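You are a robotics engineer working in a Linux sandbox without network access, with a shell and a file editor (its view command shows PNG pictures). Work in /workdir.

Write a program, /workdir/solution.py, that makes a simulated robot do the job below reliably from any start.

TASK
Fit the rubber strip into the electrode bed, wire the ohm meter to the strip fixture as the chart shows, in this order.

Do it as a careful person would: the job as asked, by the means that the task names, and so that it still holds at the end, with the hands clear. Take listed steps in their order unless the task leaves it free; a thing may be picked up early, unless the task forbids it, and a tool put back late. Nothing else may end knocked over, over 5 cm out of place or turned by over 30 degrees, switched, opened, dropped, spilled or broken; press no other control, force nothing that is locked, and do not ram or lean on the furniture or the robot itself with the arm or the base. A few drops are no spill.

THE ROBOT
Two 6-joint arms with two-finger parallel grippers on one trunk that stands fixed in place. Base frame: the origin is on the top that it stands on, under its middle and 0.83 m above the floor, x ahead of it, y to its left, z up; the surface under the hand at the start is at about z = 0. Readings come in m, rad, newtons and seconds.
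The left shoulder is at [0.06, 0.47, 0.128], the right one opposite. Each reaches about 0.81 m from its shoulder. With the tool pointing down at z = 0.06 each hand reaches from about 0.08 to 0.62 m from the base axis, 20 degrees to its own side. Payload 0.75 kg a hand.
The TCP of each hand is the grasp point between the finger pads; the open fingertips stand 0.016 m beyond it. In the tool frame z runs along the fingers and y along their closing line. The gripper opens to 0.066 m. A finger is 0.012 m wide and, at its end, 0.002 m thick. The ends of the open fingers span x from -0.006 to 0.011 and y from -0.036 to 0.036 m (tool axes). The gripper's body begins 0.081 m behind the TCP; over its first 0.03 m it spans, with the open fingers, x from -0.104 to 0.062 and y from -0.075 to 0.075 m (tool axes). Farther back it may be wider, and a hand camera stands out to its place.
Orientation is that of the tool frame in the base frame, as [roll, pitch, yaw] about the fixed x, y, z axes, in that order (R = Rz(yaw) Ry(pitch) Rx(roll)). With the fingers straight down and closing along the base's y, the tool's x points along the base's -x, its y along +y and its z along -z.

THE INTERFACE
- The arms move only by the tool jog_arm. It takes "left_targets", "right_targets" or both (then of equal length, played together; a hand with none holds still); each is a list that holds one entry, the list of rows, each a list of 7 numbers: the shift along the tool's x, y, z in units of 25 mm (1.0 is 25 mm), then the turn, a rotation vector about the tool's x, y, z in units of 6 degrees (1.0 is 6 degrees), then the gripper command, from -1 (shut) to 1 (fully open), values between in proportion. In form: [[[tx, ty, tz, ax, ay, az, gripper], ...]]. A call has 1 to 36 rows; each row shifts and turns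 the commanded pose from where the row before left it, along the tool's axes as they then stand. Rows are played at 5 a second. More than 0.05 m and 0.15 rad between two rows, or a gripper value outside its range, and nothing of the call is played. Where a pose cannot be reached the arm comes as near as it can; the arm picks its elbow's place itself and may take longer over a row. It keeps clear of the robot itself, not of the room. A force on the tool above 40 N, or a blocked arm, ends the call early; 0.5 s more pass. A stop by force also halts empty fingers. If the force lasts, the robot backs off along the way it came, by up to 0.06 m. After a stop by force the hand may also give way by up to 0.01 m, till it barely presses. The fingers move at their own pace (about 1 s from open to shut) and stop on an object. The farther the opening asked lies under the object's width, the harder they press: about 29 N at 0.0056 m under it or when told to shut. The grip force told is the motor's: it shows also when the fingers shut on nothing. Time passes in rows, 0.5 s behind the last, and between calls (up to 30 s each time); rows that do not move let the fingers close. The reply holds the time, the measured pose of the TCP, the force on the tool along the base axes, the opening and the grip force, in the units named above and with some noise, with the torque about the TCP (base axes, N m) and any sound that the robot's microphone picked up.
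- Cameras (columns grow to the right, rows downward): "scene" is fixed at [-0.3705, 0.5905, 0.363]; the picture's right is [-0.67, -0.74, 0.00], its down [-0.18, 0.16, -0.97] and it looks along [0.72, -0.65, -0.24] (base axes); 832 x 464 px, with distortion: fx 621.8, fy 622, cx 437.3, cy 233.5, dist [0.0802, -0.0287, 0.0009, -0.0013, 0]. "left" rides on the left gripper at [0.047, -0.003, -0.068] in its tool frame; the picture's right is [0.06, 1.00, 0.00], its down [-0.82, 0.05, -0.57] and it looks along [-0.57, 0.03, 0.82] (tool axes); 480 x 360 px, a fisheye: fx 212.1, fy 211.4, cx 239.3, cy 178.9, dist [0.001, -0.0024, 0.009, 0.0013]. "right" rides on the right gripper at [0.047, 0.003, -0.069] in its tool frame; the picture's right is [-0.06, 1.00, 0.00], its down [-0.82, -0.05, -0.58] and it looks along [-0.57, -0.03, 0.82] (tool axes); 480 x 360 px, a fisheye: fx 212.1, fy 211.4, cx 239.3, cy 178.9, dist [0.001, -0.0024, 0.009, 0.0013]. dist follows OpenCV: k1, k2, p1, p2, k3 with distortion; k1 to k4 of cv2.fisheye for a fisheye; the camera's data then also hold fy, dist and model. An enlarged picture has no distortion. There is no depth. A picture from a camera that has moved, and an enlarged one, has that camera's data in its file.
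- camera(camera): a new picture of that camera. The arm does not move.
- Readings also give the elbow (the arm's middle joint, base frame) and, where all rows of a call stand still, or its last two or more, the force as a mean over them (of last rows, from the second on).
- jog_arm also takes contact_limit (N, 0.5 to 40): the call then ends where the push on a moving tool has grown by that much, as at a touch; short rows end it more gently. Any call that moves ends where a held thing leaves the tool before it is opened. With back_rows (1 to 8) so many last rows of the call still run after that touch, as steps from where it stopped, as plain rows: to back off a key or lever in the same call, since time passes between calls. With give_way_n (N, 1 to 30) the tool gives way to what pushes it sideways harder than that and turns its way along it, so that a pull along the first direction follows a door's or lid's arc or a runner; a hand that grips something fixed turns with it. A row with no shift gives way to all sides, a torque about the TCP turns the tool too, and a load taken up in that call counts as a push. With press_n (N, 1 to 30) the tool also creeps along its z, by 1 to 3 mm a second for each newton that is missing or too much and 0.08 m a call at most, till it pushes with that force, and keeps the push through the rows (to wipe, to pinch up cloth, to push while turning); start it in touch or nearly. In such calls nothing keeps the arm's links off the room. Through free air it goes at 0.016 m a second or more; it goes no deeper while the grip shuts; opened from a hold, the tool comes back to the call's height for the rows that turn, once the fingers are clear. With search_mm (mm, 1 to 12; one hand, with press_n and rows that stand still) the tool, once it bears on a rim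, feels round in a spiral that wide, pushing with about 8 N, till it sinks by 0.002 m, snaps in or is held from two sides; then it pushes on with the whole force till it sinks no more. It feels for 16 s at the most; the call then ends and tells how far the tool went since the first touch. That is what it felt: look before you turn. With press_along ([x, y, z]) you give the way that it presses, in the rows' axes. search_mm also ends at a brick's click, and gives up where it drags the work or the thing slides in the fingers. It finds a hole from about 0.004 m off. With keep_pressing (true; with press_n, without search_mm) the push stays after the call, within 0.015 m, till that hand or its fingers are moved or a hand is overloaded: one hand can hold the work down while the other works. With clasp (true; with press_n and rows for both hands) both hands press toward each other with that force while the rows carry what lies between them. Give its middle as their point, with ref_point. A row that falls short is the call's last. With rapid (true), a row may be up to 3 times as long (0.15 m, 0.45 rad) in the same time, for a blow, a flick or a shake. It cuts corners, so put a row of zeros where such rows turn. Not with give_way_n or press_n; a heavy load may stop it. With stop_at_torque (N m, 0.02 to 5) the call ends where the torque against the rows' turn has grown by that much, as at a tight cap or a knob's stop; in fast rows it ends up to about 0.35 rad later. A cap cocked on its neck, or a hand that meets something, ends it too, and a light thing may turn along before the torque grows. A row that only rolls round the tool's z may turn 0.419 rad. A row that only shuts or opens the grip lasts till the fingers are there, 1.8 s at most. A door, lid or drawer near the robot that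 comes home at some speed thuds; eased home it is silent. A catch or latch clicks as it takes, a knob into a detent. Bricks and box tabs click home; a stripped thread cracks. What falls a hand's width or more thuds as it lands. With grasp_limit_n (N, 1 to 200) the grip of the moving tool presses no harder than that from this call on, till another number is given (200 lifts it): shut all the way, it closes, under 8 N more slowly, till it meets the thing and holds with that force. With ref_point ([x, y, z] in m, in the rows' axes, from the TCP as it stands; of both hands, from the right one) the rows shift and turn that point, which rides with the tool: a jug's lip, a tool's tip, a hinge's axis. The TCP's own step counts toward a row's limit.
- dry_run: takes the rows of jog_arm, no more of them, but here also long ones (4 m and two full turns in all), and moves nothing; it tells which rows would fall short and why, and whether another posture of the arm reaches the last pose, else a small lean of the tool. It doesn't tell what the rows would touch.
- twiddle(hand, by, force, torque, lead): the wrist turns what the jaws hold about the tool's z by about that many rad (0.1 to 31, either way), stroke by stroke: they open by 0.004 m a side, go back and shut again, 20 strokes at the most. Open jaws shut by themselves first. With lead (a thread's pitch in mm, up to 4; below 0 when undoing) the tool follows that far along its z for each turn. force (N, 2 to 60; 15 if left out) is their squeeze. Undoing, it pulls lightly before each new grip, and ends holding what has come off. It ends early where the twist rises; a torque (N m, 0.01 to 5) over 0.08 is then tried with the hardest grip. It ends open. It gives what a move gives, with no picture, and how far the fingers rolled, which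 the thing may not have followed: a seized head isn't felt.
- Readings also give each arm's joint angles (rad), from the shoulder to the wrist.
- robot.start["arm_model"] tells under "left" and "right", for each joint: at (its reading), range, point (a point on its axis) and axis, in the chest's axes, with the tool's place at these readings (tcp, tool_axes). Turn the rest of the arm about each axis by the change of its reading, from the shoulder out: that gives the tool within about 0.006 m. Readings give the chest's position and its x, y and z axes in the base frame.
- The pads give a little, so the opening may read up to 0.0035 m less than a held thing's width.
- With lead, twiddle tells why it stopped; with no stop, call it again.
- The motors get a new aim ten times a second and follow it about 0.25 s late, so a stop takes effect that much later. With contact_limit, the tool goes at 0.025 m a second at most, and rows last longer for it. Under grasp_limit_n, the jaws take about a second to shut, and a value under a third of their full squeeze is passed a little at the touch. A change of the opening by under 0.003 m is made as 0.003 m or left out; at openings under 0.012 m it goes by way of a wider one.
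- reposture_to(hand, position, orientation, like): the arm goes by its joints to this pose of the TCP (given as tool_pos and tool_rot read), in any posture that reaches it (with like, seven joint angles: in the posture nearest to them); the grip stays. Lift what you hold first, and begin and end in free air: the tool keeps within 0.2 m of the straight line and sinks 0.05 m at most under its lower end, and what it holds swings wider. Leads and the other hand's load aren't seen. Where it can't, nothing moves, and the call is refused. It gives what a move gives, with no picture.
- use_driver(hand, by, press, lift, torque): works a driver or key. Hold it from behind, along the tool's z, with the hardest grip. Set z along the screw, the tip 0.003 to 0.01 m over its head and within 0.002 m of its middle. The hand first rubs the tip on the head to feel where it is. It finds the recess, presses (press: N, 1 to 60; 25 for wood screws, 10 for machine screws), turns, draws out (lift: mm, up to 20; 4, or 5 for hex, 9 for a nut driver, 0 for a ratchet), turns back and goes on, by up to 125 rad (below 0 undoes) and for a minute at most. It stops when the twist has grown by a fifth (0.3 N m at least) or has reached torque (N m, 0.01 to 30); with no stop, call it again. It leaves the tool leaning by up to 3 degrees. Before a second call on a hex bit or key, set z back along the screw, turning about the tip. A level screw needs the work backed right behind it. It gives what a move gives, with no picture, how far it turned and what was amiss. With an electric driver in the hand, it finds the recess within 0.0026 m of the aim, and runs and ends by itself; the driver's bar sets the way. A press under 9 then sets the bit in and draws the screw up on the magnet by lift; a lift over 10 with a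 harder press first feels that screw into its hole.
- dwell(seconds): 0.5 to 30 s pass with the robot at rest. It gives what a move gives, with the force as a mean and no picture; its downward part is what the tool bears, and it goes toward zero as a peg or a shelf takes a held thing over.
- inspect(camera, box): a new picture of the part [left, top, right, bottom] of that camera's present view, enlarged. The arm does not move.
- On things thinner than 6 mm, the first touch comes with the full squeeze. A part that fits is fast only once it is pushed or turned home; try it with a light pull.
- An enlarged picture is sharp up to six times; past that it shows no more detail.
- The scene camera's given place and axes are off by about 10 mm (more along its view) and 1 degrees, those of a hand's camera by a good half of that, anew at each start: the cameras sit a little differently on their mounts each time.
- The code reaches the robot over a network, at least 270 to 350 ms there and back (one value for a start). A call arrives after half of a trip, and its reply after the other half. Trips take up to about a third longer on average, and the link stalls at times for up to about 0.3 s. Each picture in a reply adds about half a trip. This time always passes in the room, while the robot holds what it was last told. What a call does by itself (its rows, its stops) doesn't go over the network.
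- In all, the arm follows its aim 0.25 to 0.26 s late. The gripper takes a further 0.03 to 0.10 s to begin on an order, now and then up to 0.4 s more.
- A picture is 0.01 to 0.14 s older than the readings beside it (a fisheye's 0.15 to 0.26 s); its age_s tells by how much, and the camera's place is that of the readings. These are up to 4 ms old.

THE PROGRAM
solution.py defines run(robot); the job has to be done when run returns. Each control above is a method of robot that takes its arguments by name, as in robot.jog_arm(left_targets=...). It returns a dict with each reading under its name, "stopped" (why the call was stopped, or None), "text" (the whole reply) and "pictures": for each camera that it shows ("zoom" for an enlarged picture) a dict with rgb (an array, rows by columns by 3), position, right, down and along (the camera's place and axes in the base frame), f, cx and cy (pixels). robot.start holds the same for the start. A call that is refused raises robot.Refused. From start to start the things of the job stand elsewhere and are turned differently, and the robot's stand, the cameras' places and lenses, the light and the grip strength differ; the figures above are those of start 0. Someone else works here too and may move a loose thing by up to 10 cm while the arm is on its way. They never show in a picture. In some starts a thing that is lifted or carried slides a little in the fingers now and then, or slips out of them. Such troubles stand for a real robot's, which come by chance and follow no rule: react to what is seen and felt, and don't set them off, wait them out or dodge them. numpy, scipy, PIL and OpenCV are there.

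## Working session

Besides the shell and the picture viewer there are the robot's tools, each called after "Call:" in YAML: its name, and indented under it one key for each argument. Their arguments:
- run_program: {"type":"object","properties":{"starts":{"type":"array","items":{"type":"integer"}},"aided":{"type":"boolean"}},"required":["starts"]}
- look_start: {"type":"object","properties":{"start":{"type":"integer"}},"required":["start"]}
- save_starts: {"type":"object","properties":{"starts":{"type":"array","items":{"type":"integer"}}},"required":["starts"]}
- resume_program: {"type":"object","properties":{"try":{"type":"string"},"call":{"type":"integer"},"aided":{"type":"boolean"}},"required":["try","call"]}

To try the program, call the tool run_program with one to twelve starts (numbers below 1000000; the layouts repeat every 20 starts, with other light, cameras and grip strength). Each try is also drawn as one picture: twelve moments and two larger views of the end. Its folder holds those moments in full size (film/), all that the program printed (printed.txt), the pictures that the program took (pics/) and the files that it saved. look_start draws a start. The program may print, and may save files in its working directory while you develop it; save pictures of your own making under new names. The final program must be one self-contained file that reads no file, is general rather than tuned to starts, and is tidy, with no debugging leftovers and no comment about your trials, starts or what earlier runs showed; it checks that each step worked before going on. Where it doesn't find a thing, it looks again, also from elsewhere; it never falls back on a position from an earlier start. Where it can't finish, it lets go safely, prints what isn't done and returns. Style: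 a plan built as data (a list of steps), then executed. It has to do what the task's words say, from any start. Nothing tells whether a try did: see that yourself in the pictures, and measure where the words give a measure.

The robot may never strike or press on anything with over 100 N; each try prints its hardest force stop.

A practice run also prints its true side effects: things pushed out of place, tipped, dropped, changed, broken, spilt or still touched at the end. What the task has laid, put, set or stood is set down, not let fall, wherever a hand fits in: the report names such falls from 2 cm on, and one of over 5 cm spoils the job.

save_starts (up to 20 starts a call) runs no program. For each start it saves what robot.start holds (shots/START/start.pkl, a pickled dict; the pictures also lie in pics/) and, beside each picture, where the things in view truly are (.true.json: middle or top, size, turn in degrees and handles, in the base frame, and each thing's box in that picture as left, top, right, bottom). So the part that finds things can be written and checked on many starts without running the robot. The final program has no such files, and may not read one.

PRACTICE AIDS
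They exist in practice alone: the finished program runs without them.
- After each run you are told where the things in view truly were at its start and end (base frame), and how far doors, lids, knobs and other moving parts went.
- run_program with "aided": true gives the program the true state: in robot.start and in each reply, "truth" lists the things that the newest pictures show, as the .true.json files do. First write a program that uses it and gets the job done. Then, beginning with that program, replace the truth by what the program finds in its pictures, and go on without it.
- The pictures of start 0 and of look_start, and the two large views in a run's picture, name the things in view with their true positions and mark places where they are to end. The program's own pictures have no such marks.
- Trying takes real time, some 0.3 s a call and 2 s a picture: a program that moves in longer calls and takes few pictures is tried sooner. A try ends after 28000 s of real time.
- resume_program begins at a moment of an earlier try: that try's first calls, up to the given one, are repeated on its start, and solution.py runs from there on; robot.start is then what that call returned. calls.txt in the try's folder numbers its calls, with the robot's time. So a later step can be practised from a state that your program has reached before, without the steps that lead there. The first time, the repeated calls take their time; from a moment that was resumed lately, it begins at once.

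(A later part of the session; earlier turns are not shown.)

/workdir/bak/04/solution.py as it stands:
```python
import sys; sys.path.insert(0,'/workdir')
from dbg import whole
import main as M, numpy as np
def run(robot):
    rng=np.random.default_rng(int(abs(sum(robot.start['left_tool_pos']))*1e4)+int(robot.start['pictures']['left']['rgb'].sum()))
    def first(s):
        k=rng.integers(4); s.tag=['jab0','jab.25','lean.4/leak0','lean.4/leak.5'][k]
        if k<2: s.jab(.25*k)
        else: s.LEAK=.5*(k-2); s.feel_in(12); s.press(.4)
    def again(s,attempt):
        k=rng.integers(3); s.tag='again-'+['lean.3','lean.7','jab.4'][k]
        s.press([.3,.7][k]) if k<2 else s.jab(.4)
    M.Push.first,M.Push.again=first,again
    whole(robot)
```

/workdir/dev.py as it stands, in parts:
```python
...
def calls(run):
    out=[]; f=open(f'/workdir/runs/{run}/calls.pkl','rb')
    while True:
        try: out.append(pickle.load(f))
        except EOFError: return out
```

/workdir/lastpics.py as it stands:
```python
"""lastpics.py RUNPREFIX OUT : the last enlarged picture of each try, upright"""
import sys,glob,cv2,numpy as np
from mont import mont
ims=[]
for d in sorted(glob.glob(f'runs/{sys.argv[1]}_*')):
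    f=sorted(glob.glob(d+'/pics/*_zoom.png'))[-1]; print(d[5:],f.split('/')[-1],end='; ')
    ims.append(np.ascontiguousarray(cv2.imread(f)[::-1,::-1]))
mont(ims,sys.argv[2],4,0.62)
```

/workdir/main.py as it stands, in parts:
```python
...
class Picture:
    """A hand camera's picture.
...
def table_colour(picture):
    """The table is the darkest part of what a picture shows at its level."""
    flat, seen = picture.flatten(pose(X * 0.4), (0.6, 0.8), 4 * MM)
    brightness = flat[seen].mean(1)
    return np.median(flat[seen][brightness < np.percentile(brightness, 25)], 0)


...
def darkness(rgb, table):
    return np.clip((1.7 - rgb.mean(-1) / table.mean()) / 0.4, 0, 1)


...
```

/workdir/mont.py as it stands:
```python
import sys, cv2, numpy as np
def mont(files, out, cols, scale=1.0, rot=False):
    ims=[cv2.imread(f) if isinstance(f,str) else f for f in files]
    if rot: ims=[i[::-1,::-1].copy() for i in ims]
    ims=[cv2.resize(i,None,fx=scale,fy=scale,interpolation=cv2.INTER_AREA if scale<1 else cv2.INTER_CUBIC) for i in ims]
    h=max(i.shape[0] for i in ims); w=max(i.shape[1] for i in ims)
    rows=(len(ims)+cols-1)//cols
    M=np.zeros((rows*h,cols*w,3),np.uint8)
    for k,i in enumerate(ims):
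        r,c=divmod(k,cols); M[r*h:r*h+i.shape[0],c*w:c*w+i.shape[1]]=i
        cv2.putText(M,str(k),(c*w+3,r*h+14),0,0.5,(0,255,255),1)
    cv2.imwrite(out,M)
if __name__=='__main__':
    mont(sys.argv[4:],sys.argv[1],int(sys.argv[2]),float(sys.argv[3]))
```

Call:
run_program:
  starts: [900,901,904,909,914,915,916,919,903,907,911,913]

```text
start 900: the program ran to its end; ended at 559 s after 340 calls; force stops 0; side effects: none; picture: runs/040_start900/film.png
truly, at the start (base frame, m): rubber strip middle [0.389, -0.297, 0.019], turned -96.0 degrees; electrode bed top [0.387, -0.06, 0.067], turned -90.0 degrees; blue lead middle [0.146, 0.066, 0.011]; blue plug middle [0.165, 0.304, 0.014], turned -5.0 degrees; blue plug middle [0.127, -0.172, 0.014], turned -5.0 degrees; red lead middle [0.178, 0.064, 0.011]; red plug middle [0.197, 0.302, 0.014], turned -5.0 degrees; red plug middle [0.159, -0.175, 0.014], turned -5.0 degrees; green lead middle [0.21, 0.061, 0.011]; green plug middle [0.228, 0.299, 0.014], turned -5.0 degrees; green plug middle [0.191, -0.177, 0.014], turned -5.0 degrees; black lead middle [0.242, 0.059, 0.011]; black plug middle [0.26, 0.297, 0.014], turned -5.0 degrees; black plug middle [0.223, -0.18, 0.014], turned -5.0 degrees; yellow lead middle [0.273, 0.056, 0.011]; yellow plug middle [0.292, 0.294, 0.014], turned -5.0 degrees
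truly, at the end (base frame, m): rubber strip middle [0.388, -0.059, 0.07], turned -91.0 degrees; electrode bed top [0.389, -0.059, 0.067], turned -91.0 degrees; blue lead middle [0.219, 0.035, 0.022]; blue plug middle [0.342, 0.128, 0.032], turned -90.0 degrees; blue plug middle [0.343, -0.059, 0.032], turned 89.0 degrees; red lead middle [0.224, 0.113, 0.02]; red plug middle [0.342, 0.224, 0.032], turned -90.0 degrees; red plug middle [0.344, 0.005, 0.032], turned 90.0 degrees; green lead middle [0.234, 0.017, 0.02]; green plug middle [0.342, 0.16, 0.032], turned -90.0 degrees; green plug middle [0.342, -0.123, 0.032], turned 89.0 degrees; black lead middle [0.225, 0.011, 0.017]; black plug middle [0.342, 0.096, 0.032], turned -90.0 degrees; black plug middle [0.343, -0.091, 0.032], turned 89.0 degrees; yellow lead middle [0.23, 0.065, 0.018]; yellow plug middle [0.342, 0.192, 0.032], turned -90.0 degrees
Setback: the black plug for the meter isn't where it was
The strip is in its bed and all five leads are plugged in.

start 901: the program ran to its end; ended at 668 s after 378 calls; force stops 0; side effects: none; picture: runs/040_start901/film.png
truly, at the start (base frame, m): rubber strip middle [0.321, -0.347, 0.019], turned -102.0 degrees; electrode bed top [0.337, -0.11, 0.067], turned -90.0 degrees; blue lead middle [0.114, 0.076, 0.011]; blue plug middle [0.133, 0.315, 0.014], turned -5.0 degrees; blue plug middle [0.095, -0.162, 0.014], turned -5.0 degrees; red lead middle [0.146, 0.074, 0.011]; red plug middle [0.165, 0.312, 0.014], turned -5.0 degrees; red plug middle [0.127, -0.164, 0.014], turned -5.0 degrees; green lead middle [0.178, 0.071, 0.011]; green plug middle [0.197, 0.31, 0.014], turned -5.0 degrees; green plug middle [0.159, -0.167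, 0.014], turned -5.0 degrees; black lead middle [0.21, 0.069, 0.011]; black plug middle [0.229, 0.307, 0.014], turned -5.0 degrees; black plug middle [0.191, -0.17, 0.014], turned -5.0 degrees; yellow lead middle [0.242, 0.066, 0.011]; yellow plug middle [0.261, 0.304, 0.014], turned -5.0 degrees
truly, at the end (base frame, m): rubber strip middle [0.337, -0.11, 0.07], turned -89.0 degrees; electrode bed top [0.338, -0.111, 0.067], turned -89.0 degrees; blue lead middle [0.169, -0.018, 0.021]; blue plug middle [0.292, 0.077, 0.032], turned -89.0 degrees; blue plug middle [0.292, -0.112, 0.032], turned 91.0 degrees; red lead middle [0.172, 0.06, 0.02]; red plug middle [0.292, 0.173, 0.032], turned -89.0 degrees; red plug middle [0.291, -0.048, 0.032], turned 91.0 degrees; green lead middle [0.185, -0.035, 0.02]; green plug middle [0.292, 0.109, 0.032], turned -89.0 degrees; green plug middle [0.293, -0.176, 0.032], turned 91.0 degrees; black lead middle [0.204, -0.01, 0.02]; black plug middle [0.293, 0.045, 0.032], turned -89.0 degrees; black plug middle [0.292, -0.144, 0.032], turned -79.0 degrees; yellow lead middle [0.194, 0.001, 0.016]; yellow plug middle [0.292, 0.141, 0.032], turned -90.0 degrees
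Setback: the yellow plug for the fixture doesn't go home
Setback: the black plug for the fixture doesn't go home
The strip is in its bed and all five leads are plugged in.

start 904: the program ran to its end; ended at 432 s after 259 calls; force stops 0; side effects: none; picture: runs/040_start904/film.png
truly, at the start (base frame, m): rubber strip middle [0.41, -0.258, 0.019], turned -86.0 degrees; electrode bed top [0.387, -0.06, 0.067], turned -90.0 degrees; blue lead middle [0.164, -0.033, 0.011]; blue plug middle [0.148, 0.206, 0.014], turned 4.0 degrees; blue plug middle [0.179, -0.271, 0.014], turned 4.0 degrees; red lead middle [0.196, -0.031, 0.011]; red plug middle [0.18, 0.208, 0.014], turned 4.0 degrees; red plug middle [0.211, -0.269, 0.014], turned 4.0 degrees; green lead middle [0.228, -0.028, 0.011]; green plug middle [0.212, 0.21, 0.014], turned 4.0 degrees; green plug middle [0.243, -0.267, 0.014], turned 4.0 degrees; black lead middle [0.26, -0.026, 0.011]; black plug middle [0.244, 0.212, 0.014], turned 4.0 degrees; black plug middle [0.275, -0.265, 0.014], turned 4.0 degrees; yellow lead middle [0.292, -0.024, 0.011]; yellow plug middle [0.276, 0.214, 0.014], turned 4.0 degrees
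truly, at the end (base frame, m): rubber strip middle [0.387, -0.059, 0.07], turned -90.0 degrees; electrode bed top [0.388, -0.06, 0.067], turned -90.0 degrees; blue lead middle [0.219, 0.033, 0.024]; blue plug middle [0.342, 0.128, 0.032], turned -90.0 degrees; blue plug middle [0.342, -0.06, 0.032], turned 90.0 degrees; red lead middle [0.223, 0.112, 0.02]; red plug middle [0.342, 0.224, 0.032], turned -90.0 degrees; red plug middle [0.342, 0.004, 0.032], turned 90.0 degrees; green lead middle [0.236, 0.031, 0.022]; green plug middle [0.342, 0.16, 0.032], turned -90.0 degrees; green plug middle [0.342, -0.124, 0.032], turned 90.0 degrees; black lead middle [0.221, 0.001, 0.018]; black plug middle [0.342, 0.096, 0.032], turned -90.0 degrees; black plug middle [0.342, -0.092, 0.032], turned 90.0 degrees; yellow lead middle [0.28, 0.036, 0.018]; yellow plug middle [0.342, 0.192, 0.032], turned -90.0 degrees
The strip is in its bed and all five leads are plugged in.

start 909: the program ran to its end; ended at 509 s after 297 calls; force stops 0; side effects: none; picture: runs/040_start909/film.png
truly, at the start (base frame, m): rubber strip middle [0.407, -0.245, 0.019], turned -102.0 degrees; electrode bed top [0.387, -0.06, 0.067], turned -90.0 degrees; blue lead middle [0.159, 0.014, 0.011]; blue plug middle [0.184, 0.251, 0.014], turned -6.0 degrees; blue plug middle [0.133, -0.224, 0.014], turned -6.0 degrees; red lead middle [0.191, 0.01, 0.011]; red plug middle [0.216, 0.248, 0.014], turned -6.0 degrees; red plug middle [0.165, -0.228, 0.014], turned -6.0 degrees; green lead middle [0.222, 0.007, 0.011]; green plug middle [0.248, 0.244, 0.014], turned -6.0 degrees; green plug middle [0.197, -0.231, 0.014], turned -6.0 degrees; black lead middle [0.254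, 0.003, 0.011]; black plug middle [0.28, 0.241, 0.014], turned -6.0 degrees; black plug middle [0.229, -0.234, 0.014], turned -6.0 degrees; yellow lead middle [0.286, 0.0, 0.011]; yellow plug middle [0.312, 0.238, 0.014], turned -6.0 degrees
truly, at the end (base frame, m): rubber strip middle [0.388, -0.06, 0.07], turned -90.0 degrees; electrode bed top [0.388, -0.06, 0.067], turned -90.0 degrees; blue lead middle [0.219, 0.034, 0.022]; blue plug middle [0.342, 0.128, 0.032], turned -90.0 degrees; blue plug middle [0.342, -0.06, 0.032], turned 90.0 degrees; red lead middle [0.223, 0.113, 0.02]; red plug middle [0.342, 0.224, 0.032], turned -90.0 degrees; red plug middle [0.342, 0.004, 0.032], turned 90.0 degrees; green lead middle [0.234, 0.018, 0.022]; green plug middle [0.342, 0.16, 0.032], turned -90.0 degrees; green plug middle [0.342, -0.124, 0.032], turned 90.0 degrees; black lead middle [0.225, 0.001, 0.019]; black plug middle [0.342, 0.096, 0.032], turned -90.0 degrees; black plug middle [0.342, -0.092, 0.032], turned 90.0 degrees; yellow lead middle [0.232, 0.065, 0.023]; yellow plug middle [0.342, 0.192, 0.032], turned -90.0 degrees
The strip is in its bed and all five leads are plugged in.

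start 914: the program ran to its end; ended at 462 s after 276 calls; force stops 0; side effects: none; picture: runs/040_start914/film.png
truly, at the start (base frame, m): rubber strip middle [0.359, -0.191, 0.019], turned -98.0 degrees; electrode bed top [0.337, -0.01, 0.067], turned -90.0 degrees; blue lead middle [0.116, -0.005, 0.011]; blue plug middle [0.109, 0.234, 0.014], turned 2.0 degrees; blue plug middle [0.123, -0.244, 0.014], turned 2.0 degrees; red lead middle [0.148, -0.004, 0.011]; red plug middle [0.141, 0.235, 0.014], turned 2.0 degrees; red plug middle [0.155, -0.243, 0.014], turned 2.0 degrees; green lead middle [0.18, -0.003, 0.011]; green plug middle [0.173, 0.236, 0.014], turned 2.0 degrees; green plug middle [0.187, -0.242, 0.014], turned 2.0 degrees; black lead middle [0.212, -0.002, 0.011]; black plug middle [0.205, 0.237, 0.014], turned 2.0 degrees; black plug middle [0.219, -0.241, 0.014], turned 2.0 degrees; yellow lead middle [0.244, -0.001, 0.011]; yellow plug middle [0.237, 0.238, 0.014], turned 2.0 degrees
truly, at the end (base frame, m): rubber strip middle [0.337, -0.009, 0.07], turned -90.0 degrees; electrode bed top [0.338, -0.01, 0.067], turned -90.0 degrees; blue lead middle [0.169, 0.076, 0.023]; blue plug middle [0.292, 0.178, 0.032], turned -90.0 degrees; blue plug middle [0.292, -0.011, 0.032], turned 90.0 degrees; red lead middle [0.173, 0.161, 0.02]; red plug middle [0.292, 0.274, 0.032], turned -90.0 degrees; red plug middle [0.292, 0.053, 0.032], turned 90.0 degrees; green lead middle [0.185, 0.07, 0.024]; green plug middle [0.292, 0.21, 0.032], turned -90.0 degrees; green plug middle [0.293, -0.075, 0.032], turned 90.0 degrees; black lead middle [0.171, 0.048, 0.019]; black plug middle [0.292, 0.146, 0.032], turned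 -90.0 degrees; black plug middle [0.293, -0.043, 0.032], turned 90.0 degrees; yellow lead middle [0.227, 0.082, 0.019]; yellow plug middle [0.292, 0.242, 0.032], turned -89.0 degrees
The strip is in its bed and all five leads are plugged in.

start 915: the program ran to its end; ended at 554 s after 329 calls; force stops 0; side effects: none; picture: runs/040_start915/film.png
truly, at the start (base frame, m): rubber strip middle [0.408, -0.249, 0.019], turned -63.0 degrees; electrode bed top [0.385, -0.056, 0.067], turned -89.0 degrees; blue lead middle [0.136, 0.047, 0.011]; blue plug middle [0.166, 0.284, 0.014], turned -7.0 degrees; blue plug middle [0.105, -0.19, 0.014], turned -7.0 degrees; red lead middle [0.167, 0.043, 0.011]; red plug middle [0.198, 0.28, 0.014], turned -7.0 degrees; red plug middle [0.137, -0.195, 0.014], turned -7.0 degrees; green lead middle [0.199, 0.038, 0.011]; green plug middle [0.23, 0.275, 0.014], turned -7.0 degrees; green plug middle [0.169, -0.199, 0.014], turned -7.0 degrees; black lead middle [0.231, 0.034, 0.011]; black plug middle [0.261, 0.271, 0.014], turned -7.0 degrees; black plug middle [0.2, -0.203, 0.014], turned -7.0 degrees; yellow lead middle [0.263, 0.03, 0.011]; yellow plug middle [0.293, 0.267, 0.014], turned -7.0 degrees
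truly, at the end (base frame, m): rubber strip middle [0.385, -0.056, 0.07], turned -89.0 degrees; electrode bed top [0.387, -0.055, 0.067], turned -89.0 degrees; blue lead middle [0.218, 0.034, 0.023]; blue plug middle [0.342, 0.128, 0.032], turned -90.0 degrees; blue plug middle [0.341, -0.056, 0.032], turned 91.0 degrees; red lead middle [0.221, 0.114, 0.02]; red plug middle [0.342, 0.224, 0.032], turned -90.0 degrees; red plug middle [0.339, 0.008, 0.032], turned 91.0 degrees; green lead middle [0.233, 0.018, 0.022]; green plug middle [0.342, 0.16, 0.032], turned -90.0 degrees; green plug middle [0.342, -0.12, 0.032], turned 91.0 degrees; black lead middle [0.219, 0.0, 0.018]; black plug middle [0.342, 0.096, 0.032], turned -90.0 degrees; black plug middle [0.341, -0.088, 0.032], turned 91.0 degrees; yellow lead middle [0.229, 0.066, 0.019]; yellow plug middle [0.342, 0.192, 0.032], turned -90.0 degrees
Setback: the black plug for the meter isn't where it was
The strip is in its bed and all five leads are plugged in.

start 916: the program ran to its end; ended at 427 s after 250 calls; force stops 0; side effects: none; picture: runs/040_start916/film.png
truly, at the start (base frame, m): rubber strip middle [0.333, -0.347, 0.019], turned -83.0 degrees; electrode bed top [0.337, -0.11, 0.067], turned -90.0 degrees; blue lead middle [0.12, 0.076, 0.011]; blue plug middle [0.119, 0.315, 0.014], turned 0.0 degrees; blue plug middle [0.122, -0.163, 0.014], turned 0.0 degrees; red lead middle [0.152, 0.076, 0.011]; red plug middle [0.151, 0.315, 0.014], turned 0.0 degrees; red plug middle [0.154, -0.163, 0.014], turned 0.0 degrees; green lead middle [0.184, 0.076, 0.011]; green plug middle [0.183, 0.315, 0.014], turned 0.0 degrees; green plug middle [0.186, -0.163,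 0.014], turned 0.0 degrees; black lead middle [0.216, 0.076, 0.011]; black plug middle [0.215, 0.315, 0.014], turned 0.0 degrees; black plug middle [0.218, -0.163, 0.014], turned 0.0 degrees; yellow lead middle [0.248, 0.076, 0.011]; yellow plug middle [0.247, 0.315, 0.014], turned 0.0 degrees
truly, at the end (base frame, m): rubber strip middle [0.337, -0.109, 0.07], turned -90.0 degrees; electrode bed top [0.338, -0.11, 0.067], turned -90.0 degrees; blue lead middle [0.169, -0.018, 0.02]; blue plug middle [0.292, 0.078, 0.032], turned -90.0 degrees; blue plug middle [0.292, -0.11, 0.032], turned 90.0 degrees; red lead middle [0.185, 0.034, 0.018]; red plug middle [0.292, 0.174, 0.032], turned -90.0 degrees; red plug middle [0.292, -0.046, 0.032], turned 90.0 degrees; green lead middle [0.184, -0.033, 0.02]; green plug middle [0.292, 0.11, 0.032], turned -90.0 degrees; green plug middle [0.292, -0.174, 0.032], turned 90.0 degrees; black lead middle [0.205, 0.001, 0.017]; black plug middle [0.292, 0.046, 0.032], turned -90.0 degrees; black plug middle [0.292, -0.142, 0.032], turned 90.0 degrees; yellow lead middle [0.229, 0.016, 0.018]; yellow plug middle [0.292, 0.142, 0.032], turned -90.0 degrees
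The strip is in its bed and all five leads are plugged in.

start 919: the program ran to its end; ended at 500 s after 276 calls; force stops 0; side effects: none; picture: runs/040_start919/film.png
truly, at the start (base frame, m): rubber strip middle [0.357, -0.181, 0.019], turned -105.0 degrees; electrode bed top [0.337, 0.04, 0.067], turned -90.0 degrees; blue lead middle [0.109, 0.077, 0.011]; blue plug middle [0.126, 0.315, 0.014], turned -4.0 degrees; blue plug middle [0.092, -0.162, 0.014], turned -4.0 degrees; red lead middle [0.141, 0.074, 0.011]; red plug middle [0.158, 0.313, 0.014], turned -4.0 degrees; red plug middle [0.124, -0.164, 0.014], turned -4.0 degrees; green lead middle [0.173, 0.072, 0.011]; green plug middle [0.19, 0.31, 0.014], turned -4.0 degrees; green plug middle [0.156, -0.166, 0.014], turned -4.0 degrees; black lead middle [0.205, 0.07, 0.011]; black plug middle [0.222, 0.308, 0.014], turned -4.0 degrees; black plug middle [0.188, -0.169, 0.014], turned -4.0 degrees; yellow lead middle [0.237, 0.067, 0.011]; yellow plug middle [0.254, 0.306, 0.014], turned -4.0 degrees
truly, at the end (base frame, m): rubber strip middle [0.337, 0.041, 0.07], turned -90.0 degrees; electrode bed top [0.338, 0.041, 0.067], turned -90.0 degrees; blue lead middle [0.169, 0.13, 0.024]; blue plug middle [0.292, 0.228, 0.032], turned -90.0 degrees; blue plug middle [0.292, 0.041, 0.032], turned 89.0 degrees; red lead middle [0.173, 0.213, 0.02]; red plug middle [0.292, 0.324, 0.032], turned -90.0 degrees; red plug middle [0.293, 0.105, 0.032], turned 89.0 degrees; green lead middle [0.184, 0.124, 0.023]; green plug middle [0.292, 0.26, 0.032], turned -90.0 degrees; green plug middle [0.292, -0.023, 0.032], turned 89.0 degrees; black lead middle [0.171, 0.111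, 0.019]; black plug middle [0.292, 0.196, 0.032], turned -90.0 degrees; black plug middle [0.292, 0.009, 0.032], turned 89.0 degrees; yellow lead middle [0.195, 0.146, 0.018]; yellow plug middle [0.292, 0.292, 0.032], turned -90.0 degrees
The strip is in its bed and all five leads are plugged in.

start 903: the program ran to its end; ended at 632 s after 359 calls; force stops 0; side effects: none; picture: runs/040_start903/film.png
truly, at the start (base frame, m): rubber strip middle [0.354, -0.198, 0.019], turned -76.0 degrees; electrode bed top [0.338, -0.012, 0.067], turned -90.0 degrees; blue lead middle [0.12, -0.01, 0.011]; blue plug middle [0.135, 0.229, 0.014], turned -4.0 degrees; blue plug middle [0.105, -0.248, 0.014], turned -4.0 degrees; red lead middle [0.152, -0.012, 0.011]; red plug middle [0.167, 0.227, 0.014], turned -4.0 degrees; red plug middle [0.137, -0.25, 0.014], turned -4.0 degrees; green lead middle [0.184, -0.014, 0.011]; green plug middle [0.199, 0.225, 0.014], turned -4.0 degrees; green plug middle [0.169, -0.253, 0.014], turned -4.0 degrees; black lead middle [0.216, -0.016, 0.011]; black plug middle [0.231, 0.223, 0.014], turned -4.0 degrees; black plug middle [0.201, -0.255, 0.014], turned -4.0 degrees; yellow lead middle [0.248, -0.018, 0.011]; yellow plug middle [0.263, 0.221, 0.014], turned -4.0 degrees
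truly, at the end (base frame, m): rubber strip middle [0.348, -0.011, 0.07], turned -88.0 degrees; electrode bed top [0.348, -0.011, 0.067], turned -88.0 degrees; blue lead middle [0.176, 0.076, 0.027]; blue plug middle [0.292, 0.178, 0.032], turned -90.0 degrees; blue plug middle [0.302, -0.013, 0.032], turned 92.0 degrees; red lead middle [0.178, 0.156, 0.021]; red plug middle [0.292, 0.274, 0.032], turned -90.0 degrees; red plug middle [0.3, 0.051, 0.032], turned 92.0 degrees; green lead middle [0.192, 0.074, 0.017]; green plug middle [0.292, 0.21, 0.032], turned -90.0 degrees; green plug middle [0.304, -0.076, 0.032], turned 91.0 degrees; black lead middle [0.191, 0.071, 0.02]; black plug middle [0.292, 0.146, 0.032], turned -90.0 degrees; black plug middle [0.303, -0.045, 0.032], turned 92.0 degrees; yellow lead middle [0.198, 0.093, 0.02]; yellow plug middle [0.292, 0.242, 0.032], turned -90.0 degrees
Setback: the black plug for the fixture doesn't go home
Setback: the black plug for the fixture doesn't go home
The strip is in its bed and all five leads are plugged in.

start 907: the program ran to its end; ended at 545 s after 303 calls; force stops 0; side effects: none; picture: runs/040_start907/film.png
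truly, at the start (base frame, m): rubber strip middle [0.376, -0.401, 0.019], turned -117.0 degrees; electrode bed top [0.386, -0.157, 0.067], turned -89.0 degrees; blue lead middle [0.173, 0.038, 0.011]; blue plug middle [0.162, 0.277, 0.014], turned 3.0 degrees; blue plug middle [0.183, -0.201, 0.014], turned 3.0 degrees; red lead middle [0.204, 0.039, 0.011]; red plug middle [0.194, 0.278, 0.014], turned 3.0 degrees; red plug middle [0.215, -0.199, 0.014], turned 3.0 degrees; green lead middle [0.236, 0.041, 0.011]; green plug middle [0.226, 0.28, 0.014], turned 3.0 degrees; green plug middle [0.247, -0.198, 0.014], turned 3.0 degrees; black lead middle [0.268, 0.042, 0.011]; black plug middle [0.258, 0.281, 0.014], turned 3.0 degrees; black plug middle [0.279, -0.197, 0.014], turned 3.0 degrees; yellow lead middle [0.3, 0.044, 0.011]; yellow plug middle [0.29, 0.282, 0.014], turned 3.0 degrees
truly, at the end (base frame, m): rubber strip middle [0.388, -0.158, 0.07], turned -88.0 degrees; electrode bed top [0.388, -0.157, 0.067], turned -89.0 degrees; blue lead middle [0.219, -0.071, 0.02]; blue plug middle [0.342, 0.028, 0.032], turned -89.0 degrees; blue plug middle [0.342, -0.158, 0.032], turned 91.0 degrees; red lead middle [0.232, -0.014, 0.018]; red plug middle [0.342, 0.124, 0.032], turned -90.0 degrees; red plug middle [0.341, -0.094, 0.032], turned 91.0 degrees; green lead middle [0.235, -0.084, 0.019]; green plug middle [0.342, 0.06, 0.032], turned -90.0 degrees; green plug middle [0.343, -0.222, 0.032], turned 91.0 degrees; black lead middle [0.258, -0.045, 0.018]; black plug middle [0.342, -0.004, 0.032], turned -90.0 degrees; black plug middle [0.343, -0.19, 0.032], turned 91.0 degrees; yellow lead middle [0.295, -0.019, 0.018]; yellow plug middle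 [0.342, 0.092, 0.032], turned -90.0 degrees
Setback: the blue plug for the meter doesn't go home
The strip is in its bed and all five leads are plugged in.

start 911: the program ran to its end; ended at 616 s after 351 calls; force stops 0; side effects: none; picture: runs/040_start911/film.png
truly, at the start (base frame, m): rubber strip middle [0.329, -0.271, 0.019], turned -100.0 degrees; electrode bed top [0.337, -0.06, 0.067], turned -90.0 degrees; blue lead middle [0.101, -0.031, 0.011]; blue plug middle [0.111, 0.208, 0.014], turned -2.0 degrees; blue plug middle [0.09, -0.27, 0.014], turned -3.0 degrees; red lead middle [0.132, -0.032, 0.011]; red plug middle [0.143, 0.206, 0.014], turned -2.0 degrees; red plug middle [0.122, -0.271, 0.014], turned -3.0 degrees; green lead middle [0.164, -0.034, 0.011]; green plug middle [0.175, 0.205, 0.014], turned -2.0 degrees; green plug middle [0.154, -0.273, 0.014], turned -3.0 degrees; black lead middle [0.196, -0.035, 0.011]; black plug middle [0.207, 0.204, 0.014], turned -2.0 degrees; black plug middle [0.186, -0.274, 0.014], turned -3.0 degrees; yellow lead middle [0.228, -0.037, 0.011]; yellow plug middle [0.239, 0.202, 0.014], turned -2.0 degrees
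truly, at the end (base frame, m): rubber strip middle [0.335, -0.06, 0.07], turned -89.0 degrees; electrode bed top [0.336, -0.061, 0.067], turned -89.0 degrees; blue lead middle [0.168, 0.029, 0.021]; blue plug middle [0.292, 0.127, 0.032], turned -90.0 degrees; blue plug middle [0.29, -0.062, 0.032], turned 91.0 degrees; red lead middle [0.171, 0.11, 0.02]; red plug middle [0.291, 0.223, 0.032], turned -89.0 degrees; red plug middle [0.288, 0.002, 0.032], turned 91.0 degrees; green lead middle [0.185, 0.017, 0.021]; green plug middle [0.292, 0.159, 0.032], turned -90.0 degrees; green plug middle [0.291, -0.126, 0.032], turned 91.0 degrees; black lead middle [0.176, 0.016, 0.018]; black plug middle [0.292, 0.096, 0.032], turned -90.0 degrees; black plug middle [0.291, -0.094, 0.032], turned 91.0 degrees; yellow lead middle [0.181, 0.058, 0.017]; yellow plug middle [0.292, 0.191, 0.032], turned -90.0 degrees
Setback: the yellow plug for the fixture doesn't go home
The strip is in its bed and all five leads are plugged in.

start 913: the program ran to its end; ended at 448 s after 266 calls; force stops 0; side effects: none; picture: runs/040_start913/film.png
truly, at the start (base frame, m): rubber strip middle [0.286, -0.339, 0.019], turned -86.0 degrees; electrode bed top [0.337, -0.11, 0.067], turned -90.0 degrees; blue lead middle [0.1, 0.056, 0.011]; blue plug middle [0.103, 0.295, 0.014], turned -1.0 degrees; blue plug middle [0.098, -0.183, 0.014], turned -1.0 degrees; red lead middle [0.132, 0.056, 0.011]; red plug middle [0.135, 0.295, 0.014], turned -1.0 degrees; red plug middle [0.13, -0.183, 0.014], turned -1.0 degrees; green lead middle [0.164, 0.055, 0.011]; green plug middle [0.167, 0.294, 0.014], turned -1.0 degrees; green plug middle [0.162, -0.184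, 0.014], turned -1.0 degrees; black lead middle [0.196, 0.055, 0.011]; black plug middle [0.199, 0.294, 0.014], turned -1.0 degrees; black plug middle [0.194, -0.184, 0.014], turned -1.0 degrees; yellow lead middle [0.228, 0.055, 0.011]; yellow plug middle [0.231, 0.294, 0.014], turned -1.0 degrees
truly, at the end (base frame, m): rubber strip middle [0.337, -0.11, 0.07], turned -90.0 degrees; electrode bed top [0.338, -0.11, 0.067], turned -90.0 degrees; blue lead middle [0.168, -0.017, 0.022]; blue plug middle [0.292, 0.078, 0.032], turned -90.0 degrees; blue plug middle [0.292, -0.11, 0.032], turned 89.0 degrees; red lead middle [0.173, 0.062, 0.02]; red plug middle [0.291, 0.174, 0.032], turned -90.0 degrees; red plug middle [0.292, -0.046, 0.032], turned 90.0 degrees; green lead middle [0.184, -0.032, 0.022]; green plug middle [0.292, 0.11, 0.032], turned -90.0 degrees; green plug middle [0.292, -0.174, 0.032], turned 90.0 degrees; black lead middle [0.169, -0.051, 0.018]; black plug middle [0.292, 0.046, 0.032], turned -90.0 degrees; black plug middle [0.292, -0.142, 0.032], turned 90.0 degrees; yellow lead middle [0.183, 0.011, 0.018]; yellow plug middle [0.291, 0.142, 0.032], turned -90.0 degrees
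The strip is in its bed and all five leads are plugged in.
```

```bash
cd /workdir; cp solution.py bak/10/solution.py; python3 lastpics.py 040 v/a5.png
```

```text
040_start900 383_zoom.png; 040_start901 424_zoom.png; 040_start903 404_zoom.png; 040_start904 297_zoom.png; 040_start907 346_zoom.png; 040_start909 339_zoom.png; 040_start911 396_zoom.png; 040_start913 305_zoom.png; 040_start914 315_zoom.png; 040_start915 371_zoom.png; 040_start916 289_zoom.png; 040_start919 317_zoom.png; 
```

View /workdir/v/a5.png

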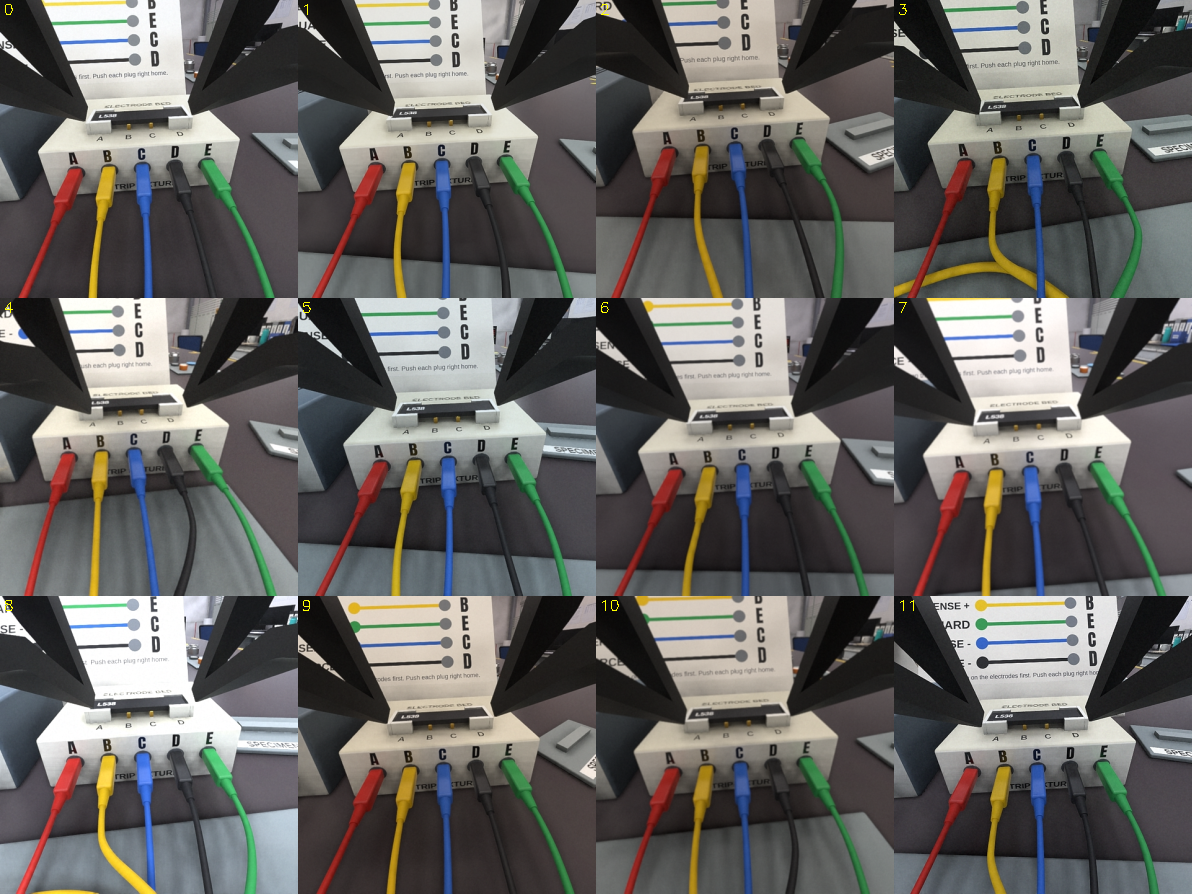

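```bash
cd /workdir; for r in 900 915; do echo == $r; grep -n dwell runs/040_start$r/calls.txt; done; python3 - <<'E'
import glob,cv2,numpy as np,json,os
from mont import mont
ims=[]
for r in (900,915):
    d=f'runs/040_start{r}'
    L=[l.split() for l in open(d+'/calls.txt') if l[0].isdigit()]
    k=[int(l[0]) for l in L if l[3]=='dwell'][0]
    n=sum(1 for l in L if int(l[0])<k and l[3] in('inspect','camera'))
    fs=sorted(f for f in glob.glob(d+'/pics/*.png') if '/000_' not in f)
    print(r,k,n,len(fs),sum(1 for l in L if l[3] in('inspect','camera')),[l[3] for l in L if k-8<int(l[0])<=k+4], [os.path.basename(f) for f in fs[n-2:n+2]])
    for f in fs[n-2:n+1]: ims.append(np.ascontiguousarray(cv2.imread(f)[::-1,::-1]))
mont(ims,'v/a6.png',3,0.7)
E
```

```text
== 900
121:121 191.7 s dwell
339:339 554.7 s dwell
== 915
120:120 191.5 s dwell
328:328 550.3 s dwell
900 121 69 166 166 ['jog_arm', 'jog_arm', 'jog_arm', 'inspect', 'inspect', 'jog_arm', 'inspect', 'dwell', 'jog_arm', 'jog_arm', 'camera', 'inspect'] ['143_zoom.png', '146_zoom.png', '151_left.png', '152_zoom.png']
915 120 68 166 166 ['jog_arm', 'jog_arm', 'jog_arm', 'inspect', 'inspect', 'jog_arm', 'inspect', 'dwell', 'jog_arm', 'jog_arm', 'camera', 'inspect'] ['141_zoom.png', '144_zoom.png', '149_left.png', '150_zoom.png']
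```

View /workdir/v/a6.png

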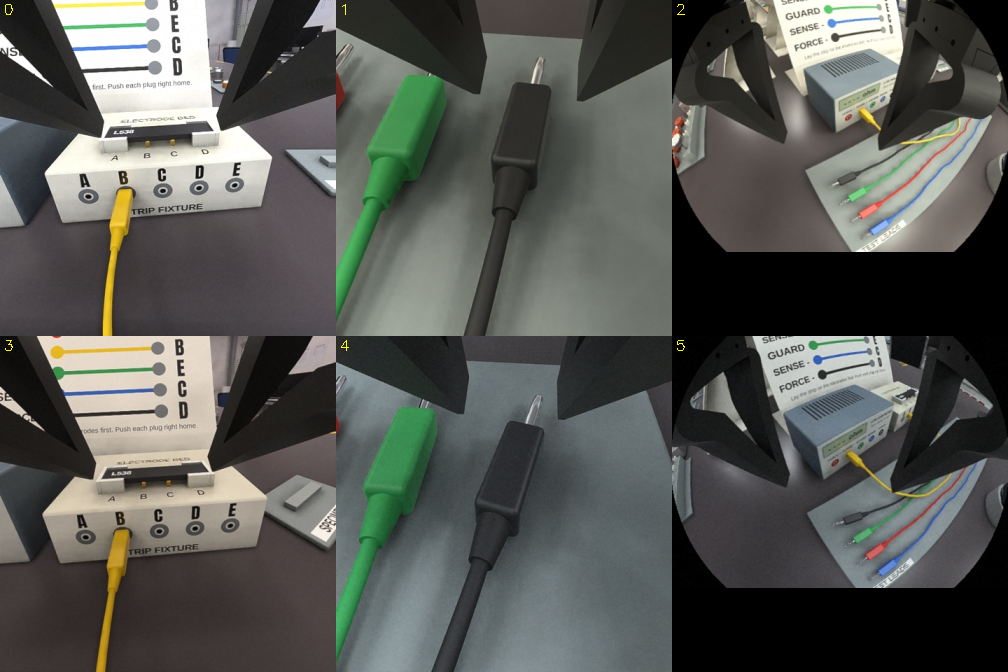

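```bash
cd /workdir; cat > t_dk.py <<'E'
import sys,glob,json,cv2,numpy as np, main as M
def load(f):
    d=json.load(open(f[:-4]+'.json')); d['rgb']=cv2.imread(f)[...,::-1]; return d
for r,z,uv in ((900,'146',(265,180)),(915,'144',(252,182))):
    d=f'runs/040_start{r}/pics/'
    f=sorted(glob.glob(d+'00[1-9]_left.png'))[0]; j=load(f)
    if r==900: print([k for k in j if k!='rgb'])
    j.setdefault('f',j.get('fx'))
    p=M.Picture(j); t=M.table_colour(p)
    im=cv2.imread(d+z+'_zoom.png')[::-1,::-1,::-1].astype(float); u,v=uv
    face=im[v-25:v+25,u-10:u+10].mean((0,1)); print(r,'table',t,'face',face.round(1),'ratio %.2f'%(face.mean()/t.mean()),'darkness %.2f'%M.darkness(face,t))
E
python3 t_dk.py; ls blk blk2 | head -20; cat t_blk4.py
```

```text
['position', 'right', 'down', 'along', 'f', 'cx', 'cy', 'fy', 'dist', 'model', 'age_s']
900 table [92.0625  84.375   79.28662] face [46.2 45.4 42.9] ratio 0.53 darkness 1.00
915 table [66.25    63.57422 66.40039] face [42.9 44.8 47.3] ratio 0.69 darkness 1.00
blk:
030_start203.pkl
030_start207.pkl
030_start209.pkl
030_start211.pkl
030_start213.pkl
030_start214.pkl
030_start216.pkl
030_start219.pkl
031_start300.pkl
031_start301.pkl
031_start302.pkl
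031_start304.pkl
031_start305.pkl
031_start306.pkl
031_start308.pkl
031_start310.pkl
031_start312.pkl
031_start315.pkl
031_start317.pkl
"""new measure() on recorded close looks"""
from t_blk1 import *
from t_blk2 import thing_of,truths
from t_blk3 import good,ok
def measure(p,th,place,r):
    fits=[th.fit_lying(v,[*[T for _,T in find_flat(v,th.colour,th.TEMPLATE,place[:3,3],(.2,.2),.45)][:2],place]) for v in versions_of(p,th.colour)]
    return [f if f and ok(r,dict(T=f.T)) else None for f in fits]
for run in sys.argv[1:]:
    first,tables,ev=load(run); s=run[-3:]; n={}
    for e in ev:
        if e['colour']!='black': continue
        th=thing_of(e); r=dict(strip=e['name']=='strip',truth=truths(e) if e['op']=='measure' or e['truth'] else None,boxes=e['boxes']); p=pic(e['pic'],tables)
        key=e['op'],e['name']; n[key]=n.get(key,0)+1
        if n[key]>(1 if e['op']=='spot' else 4) or (run[:3]=='035' and e['call']>140): continue
        if e['op']=='spot':
            if not r['truth']:
                m=[x for x in ev if x['op']=='measure' and x['name']==e['name'] and x['res']]
                r['truth']=truths(m[-1]) if m else None
            s+=' ['
            for v in versions_of(p,'black'):
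                g=[k for k,(sc,T) in enumerate(find_flat(v,'black',th.TEMPLATE,e['middle'],(e['size'],)*2,.45)) if good(r,dict(T=T))]
                s+=str(g[0]) if g else '-'
            s+=']'
        else:
            fits=measure(p,th,e['place'],r)
            s+=' '+e['name'][0]+'/'.join('%.2f%s'%(f.share,'' if good(r,dict(T=f.T)) else '!') if f else '-' for f in fits)
    print(s,flush=True)
```

```bash
cd /workdir; cat whole.py; cp whole.py solution.py
```

```text
import sys; sys.path.insert(0,'/workdir')
from dbg import whole
def run(robot): whole(robot)
```

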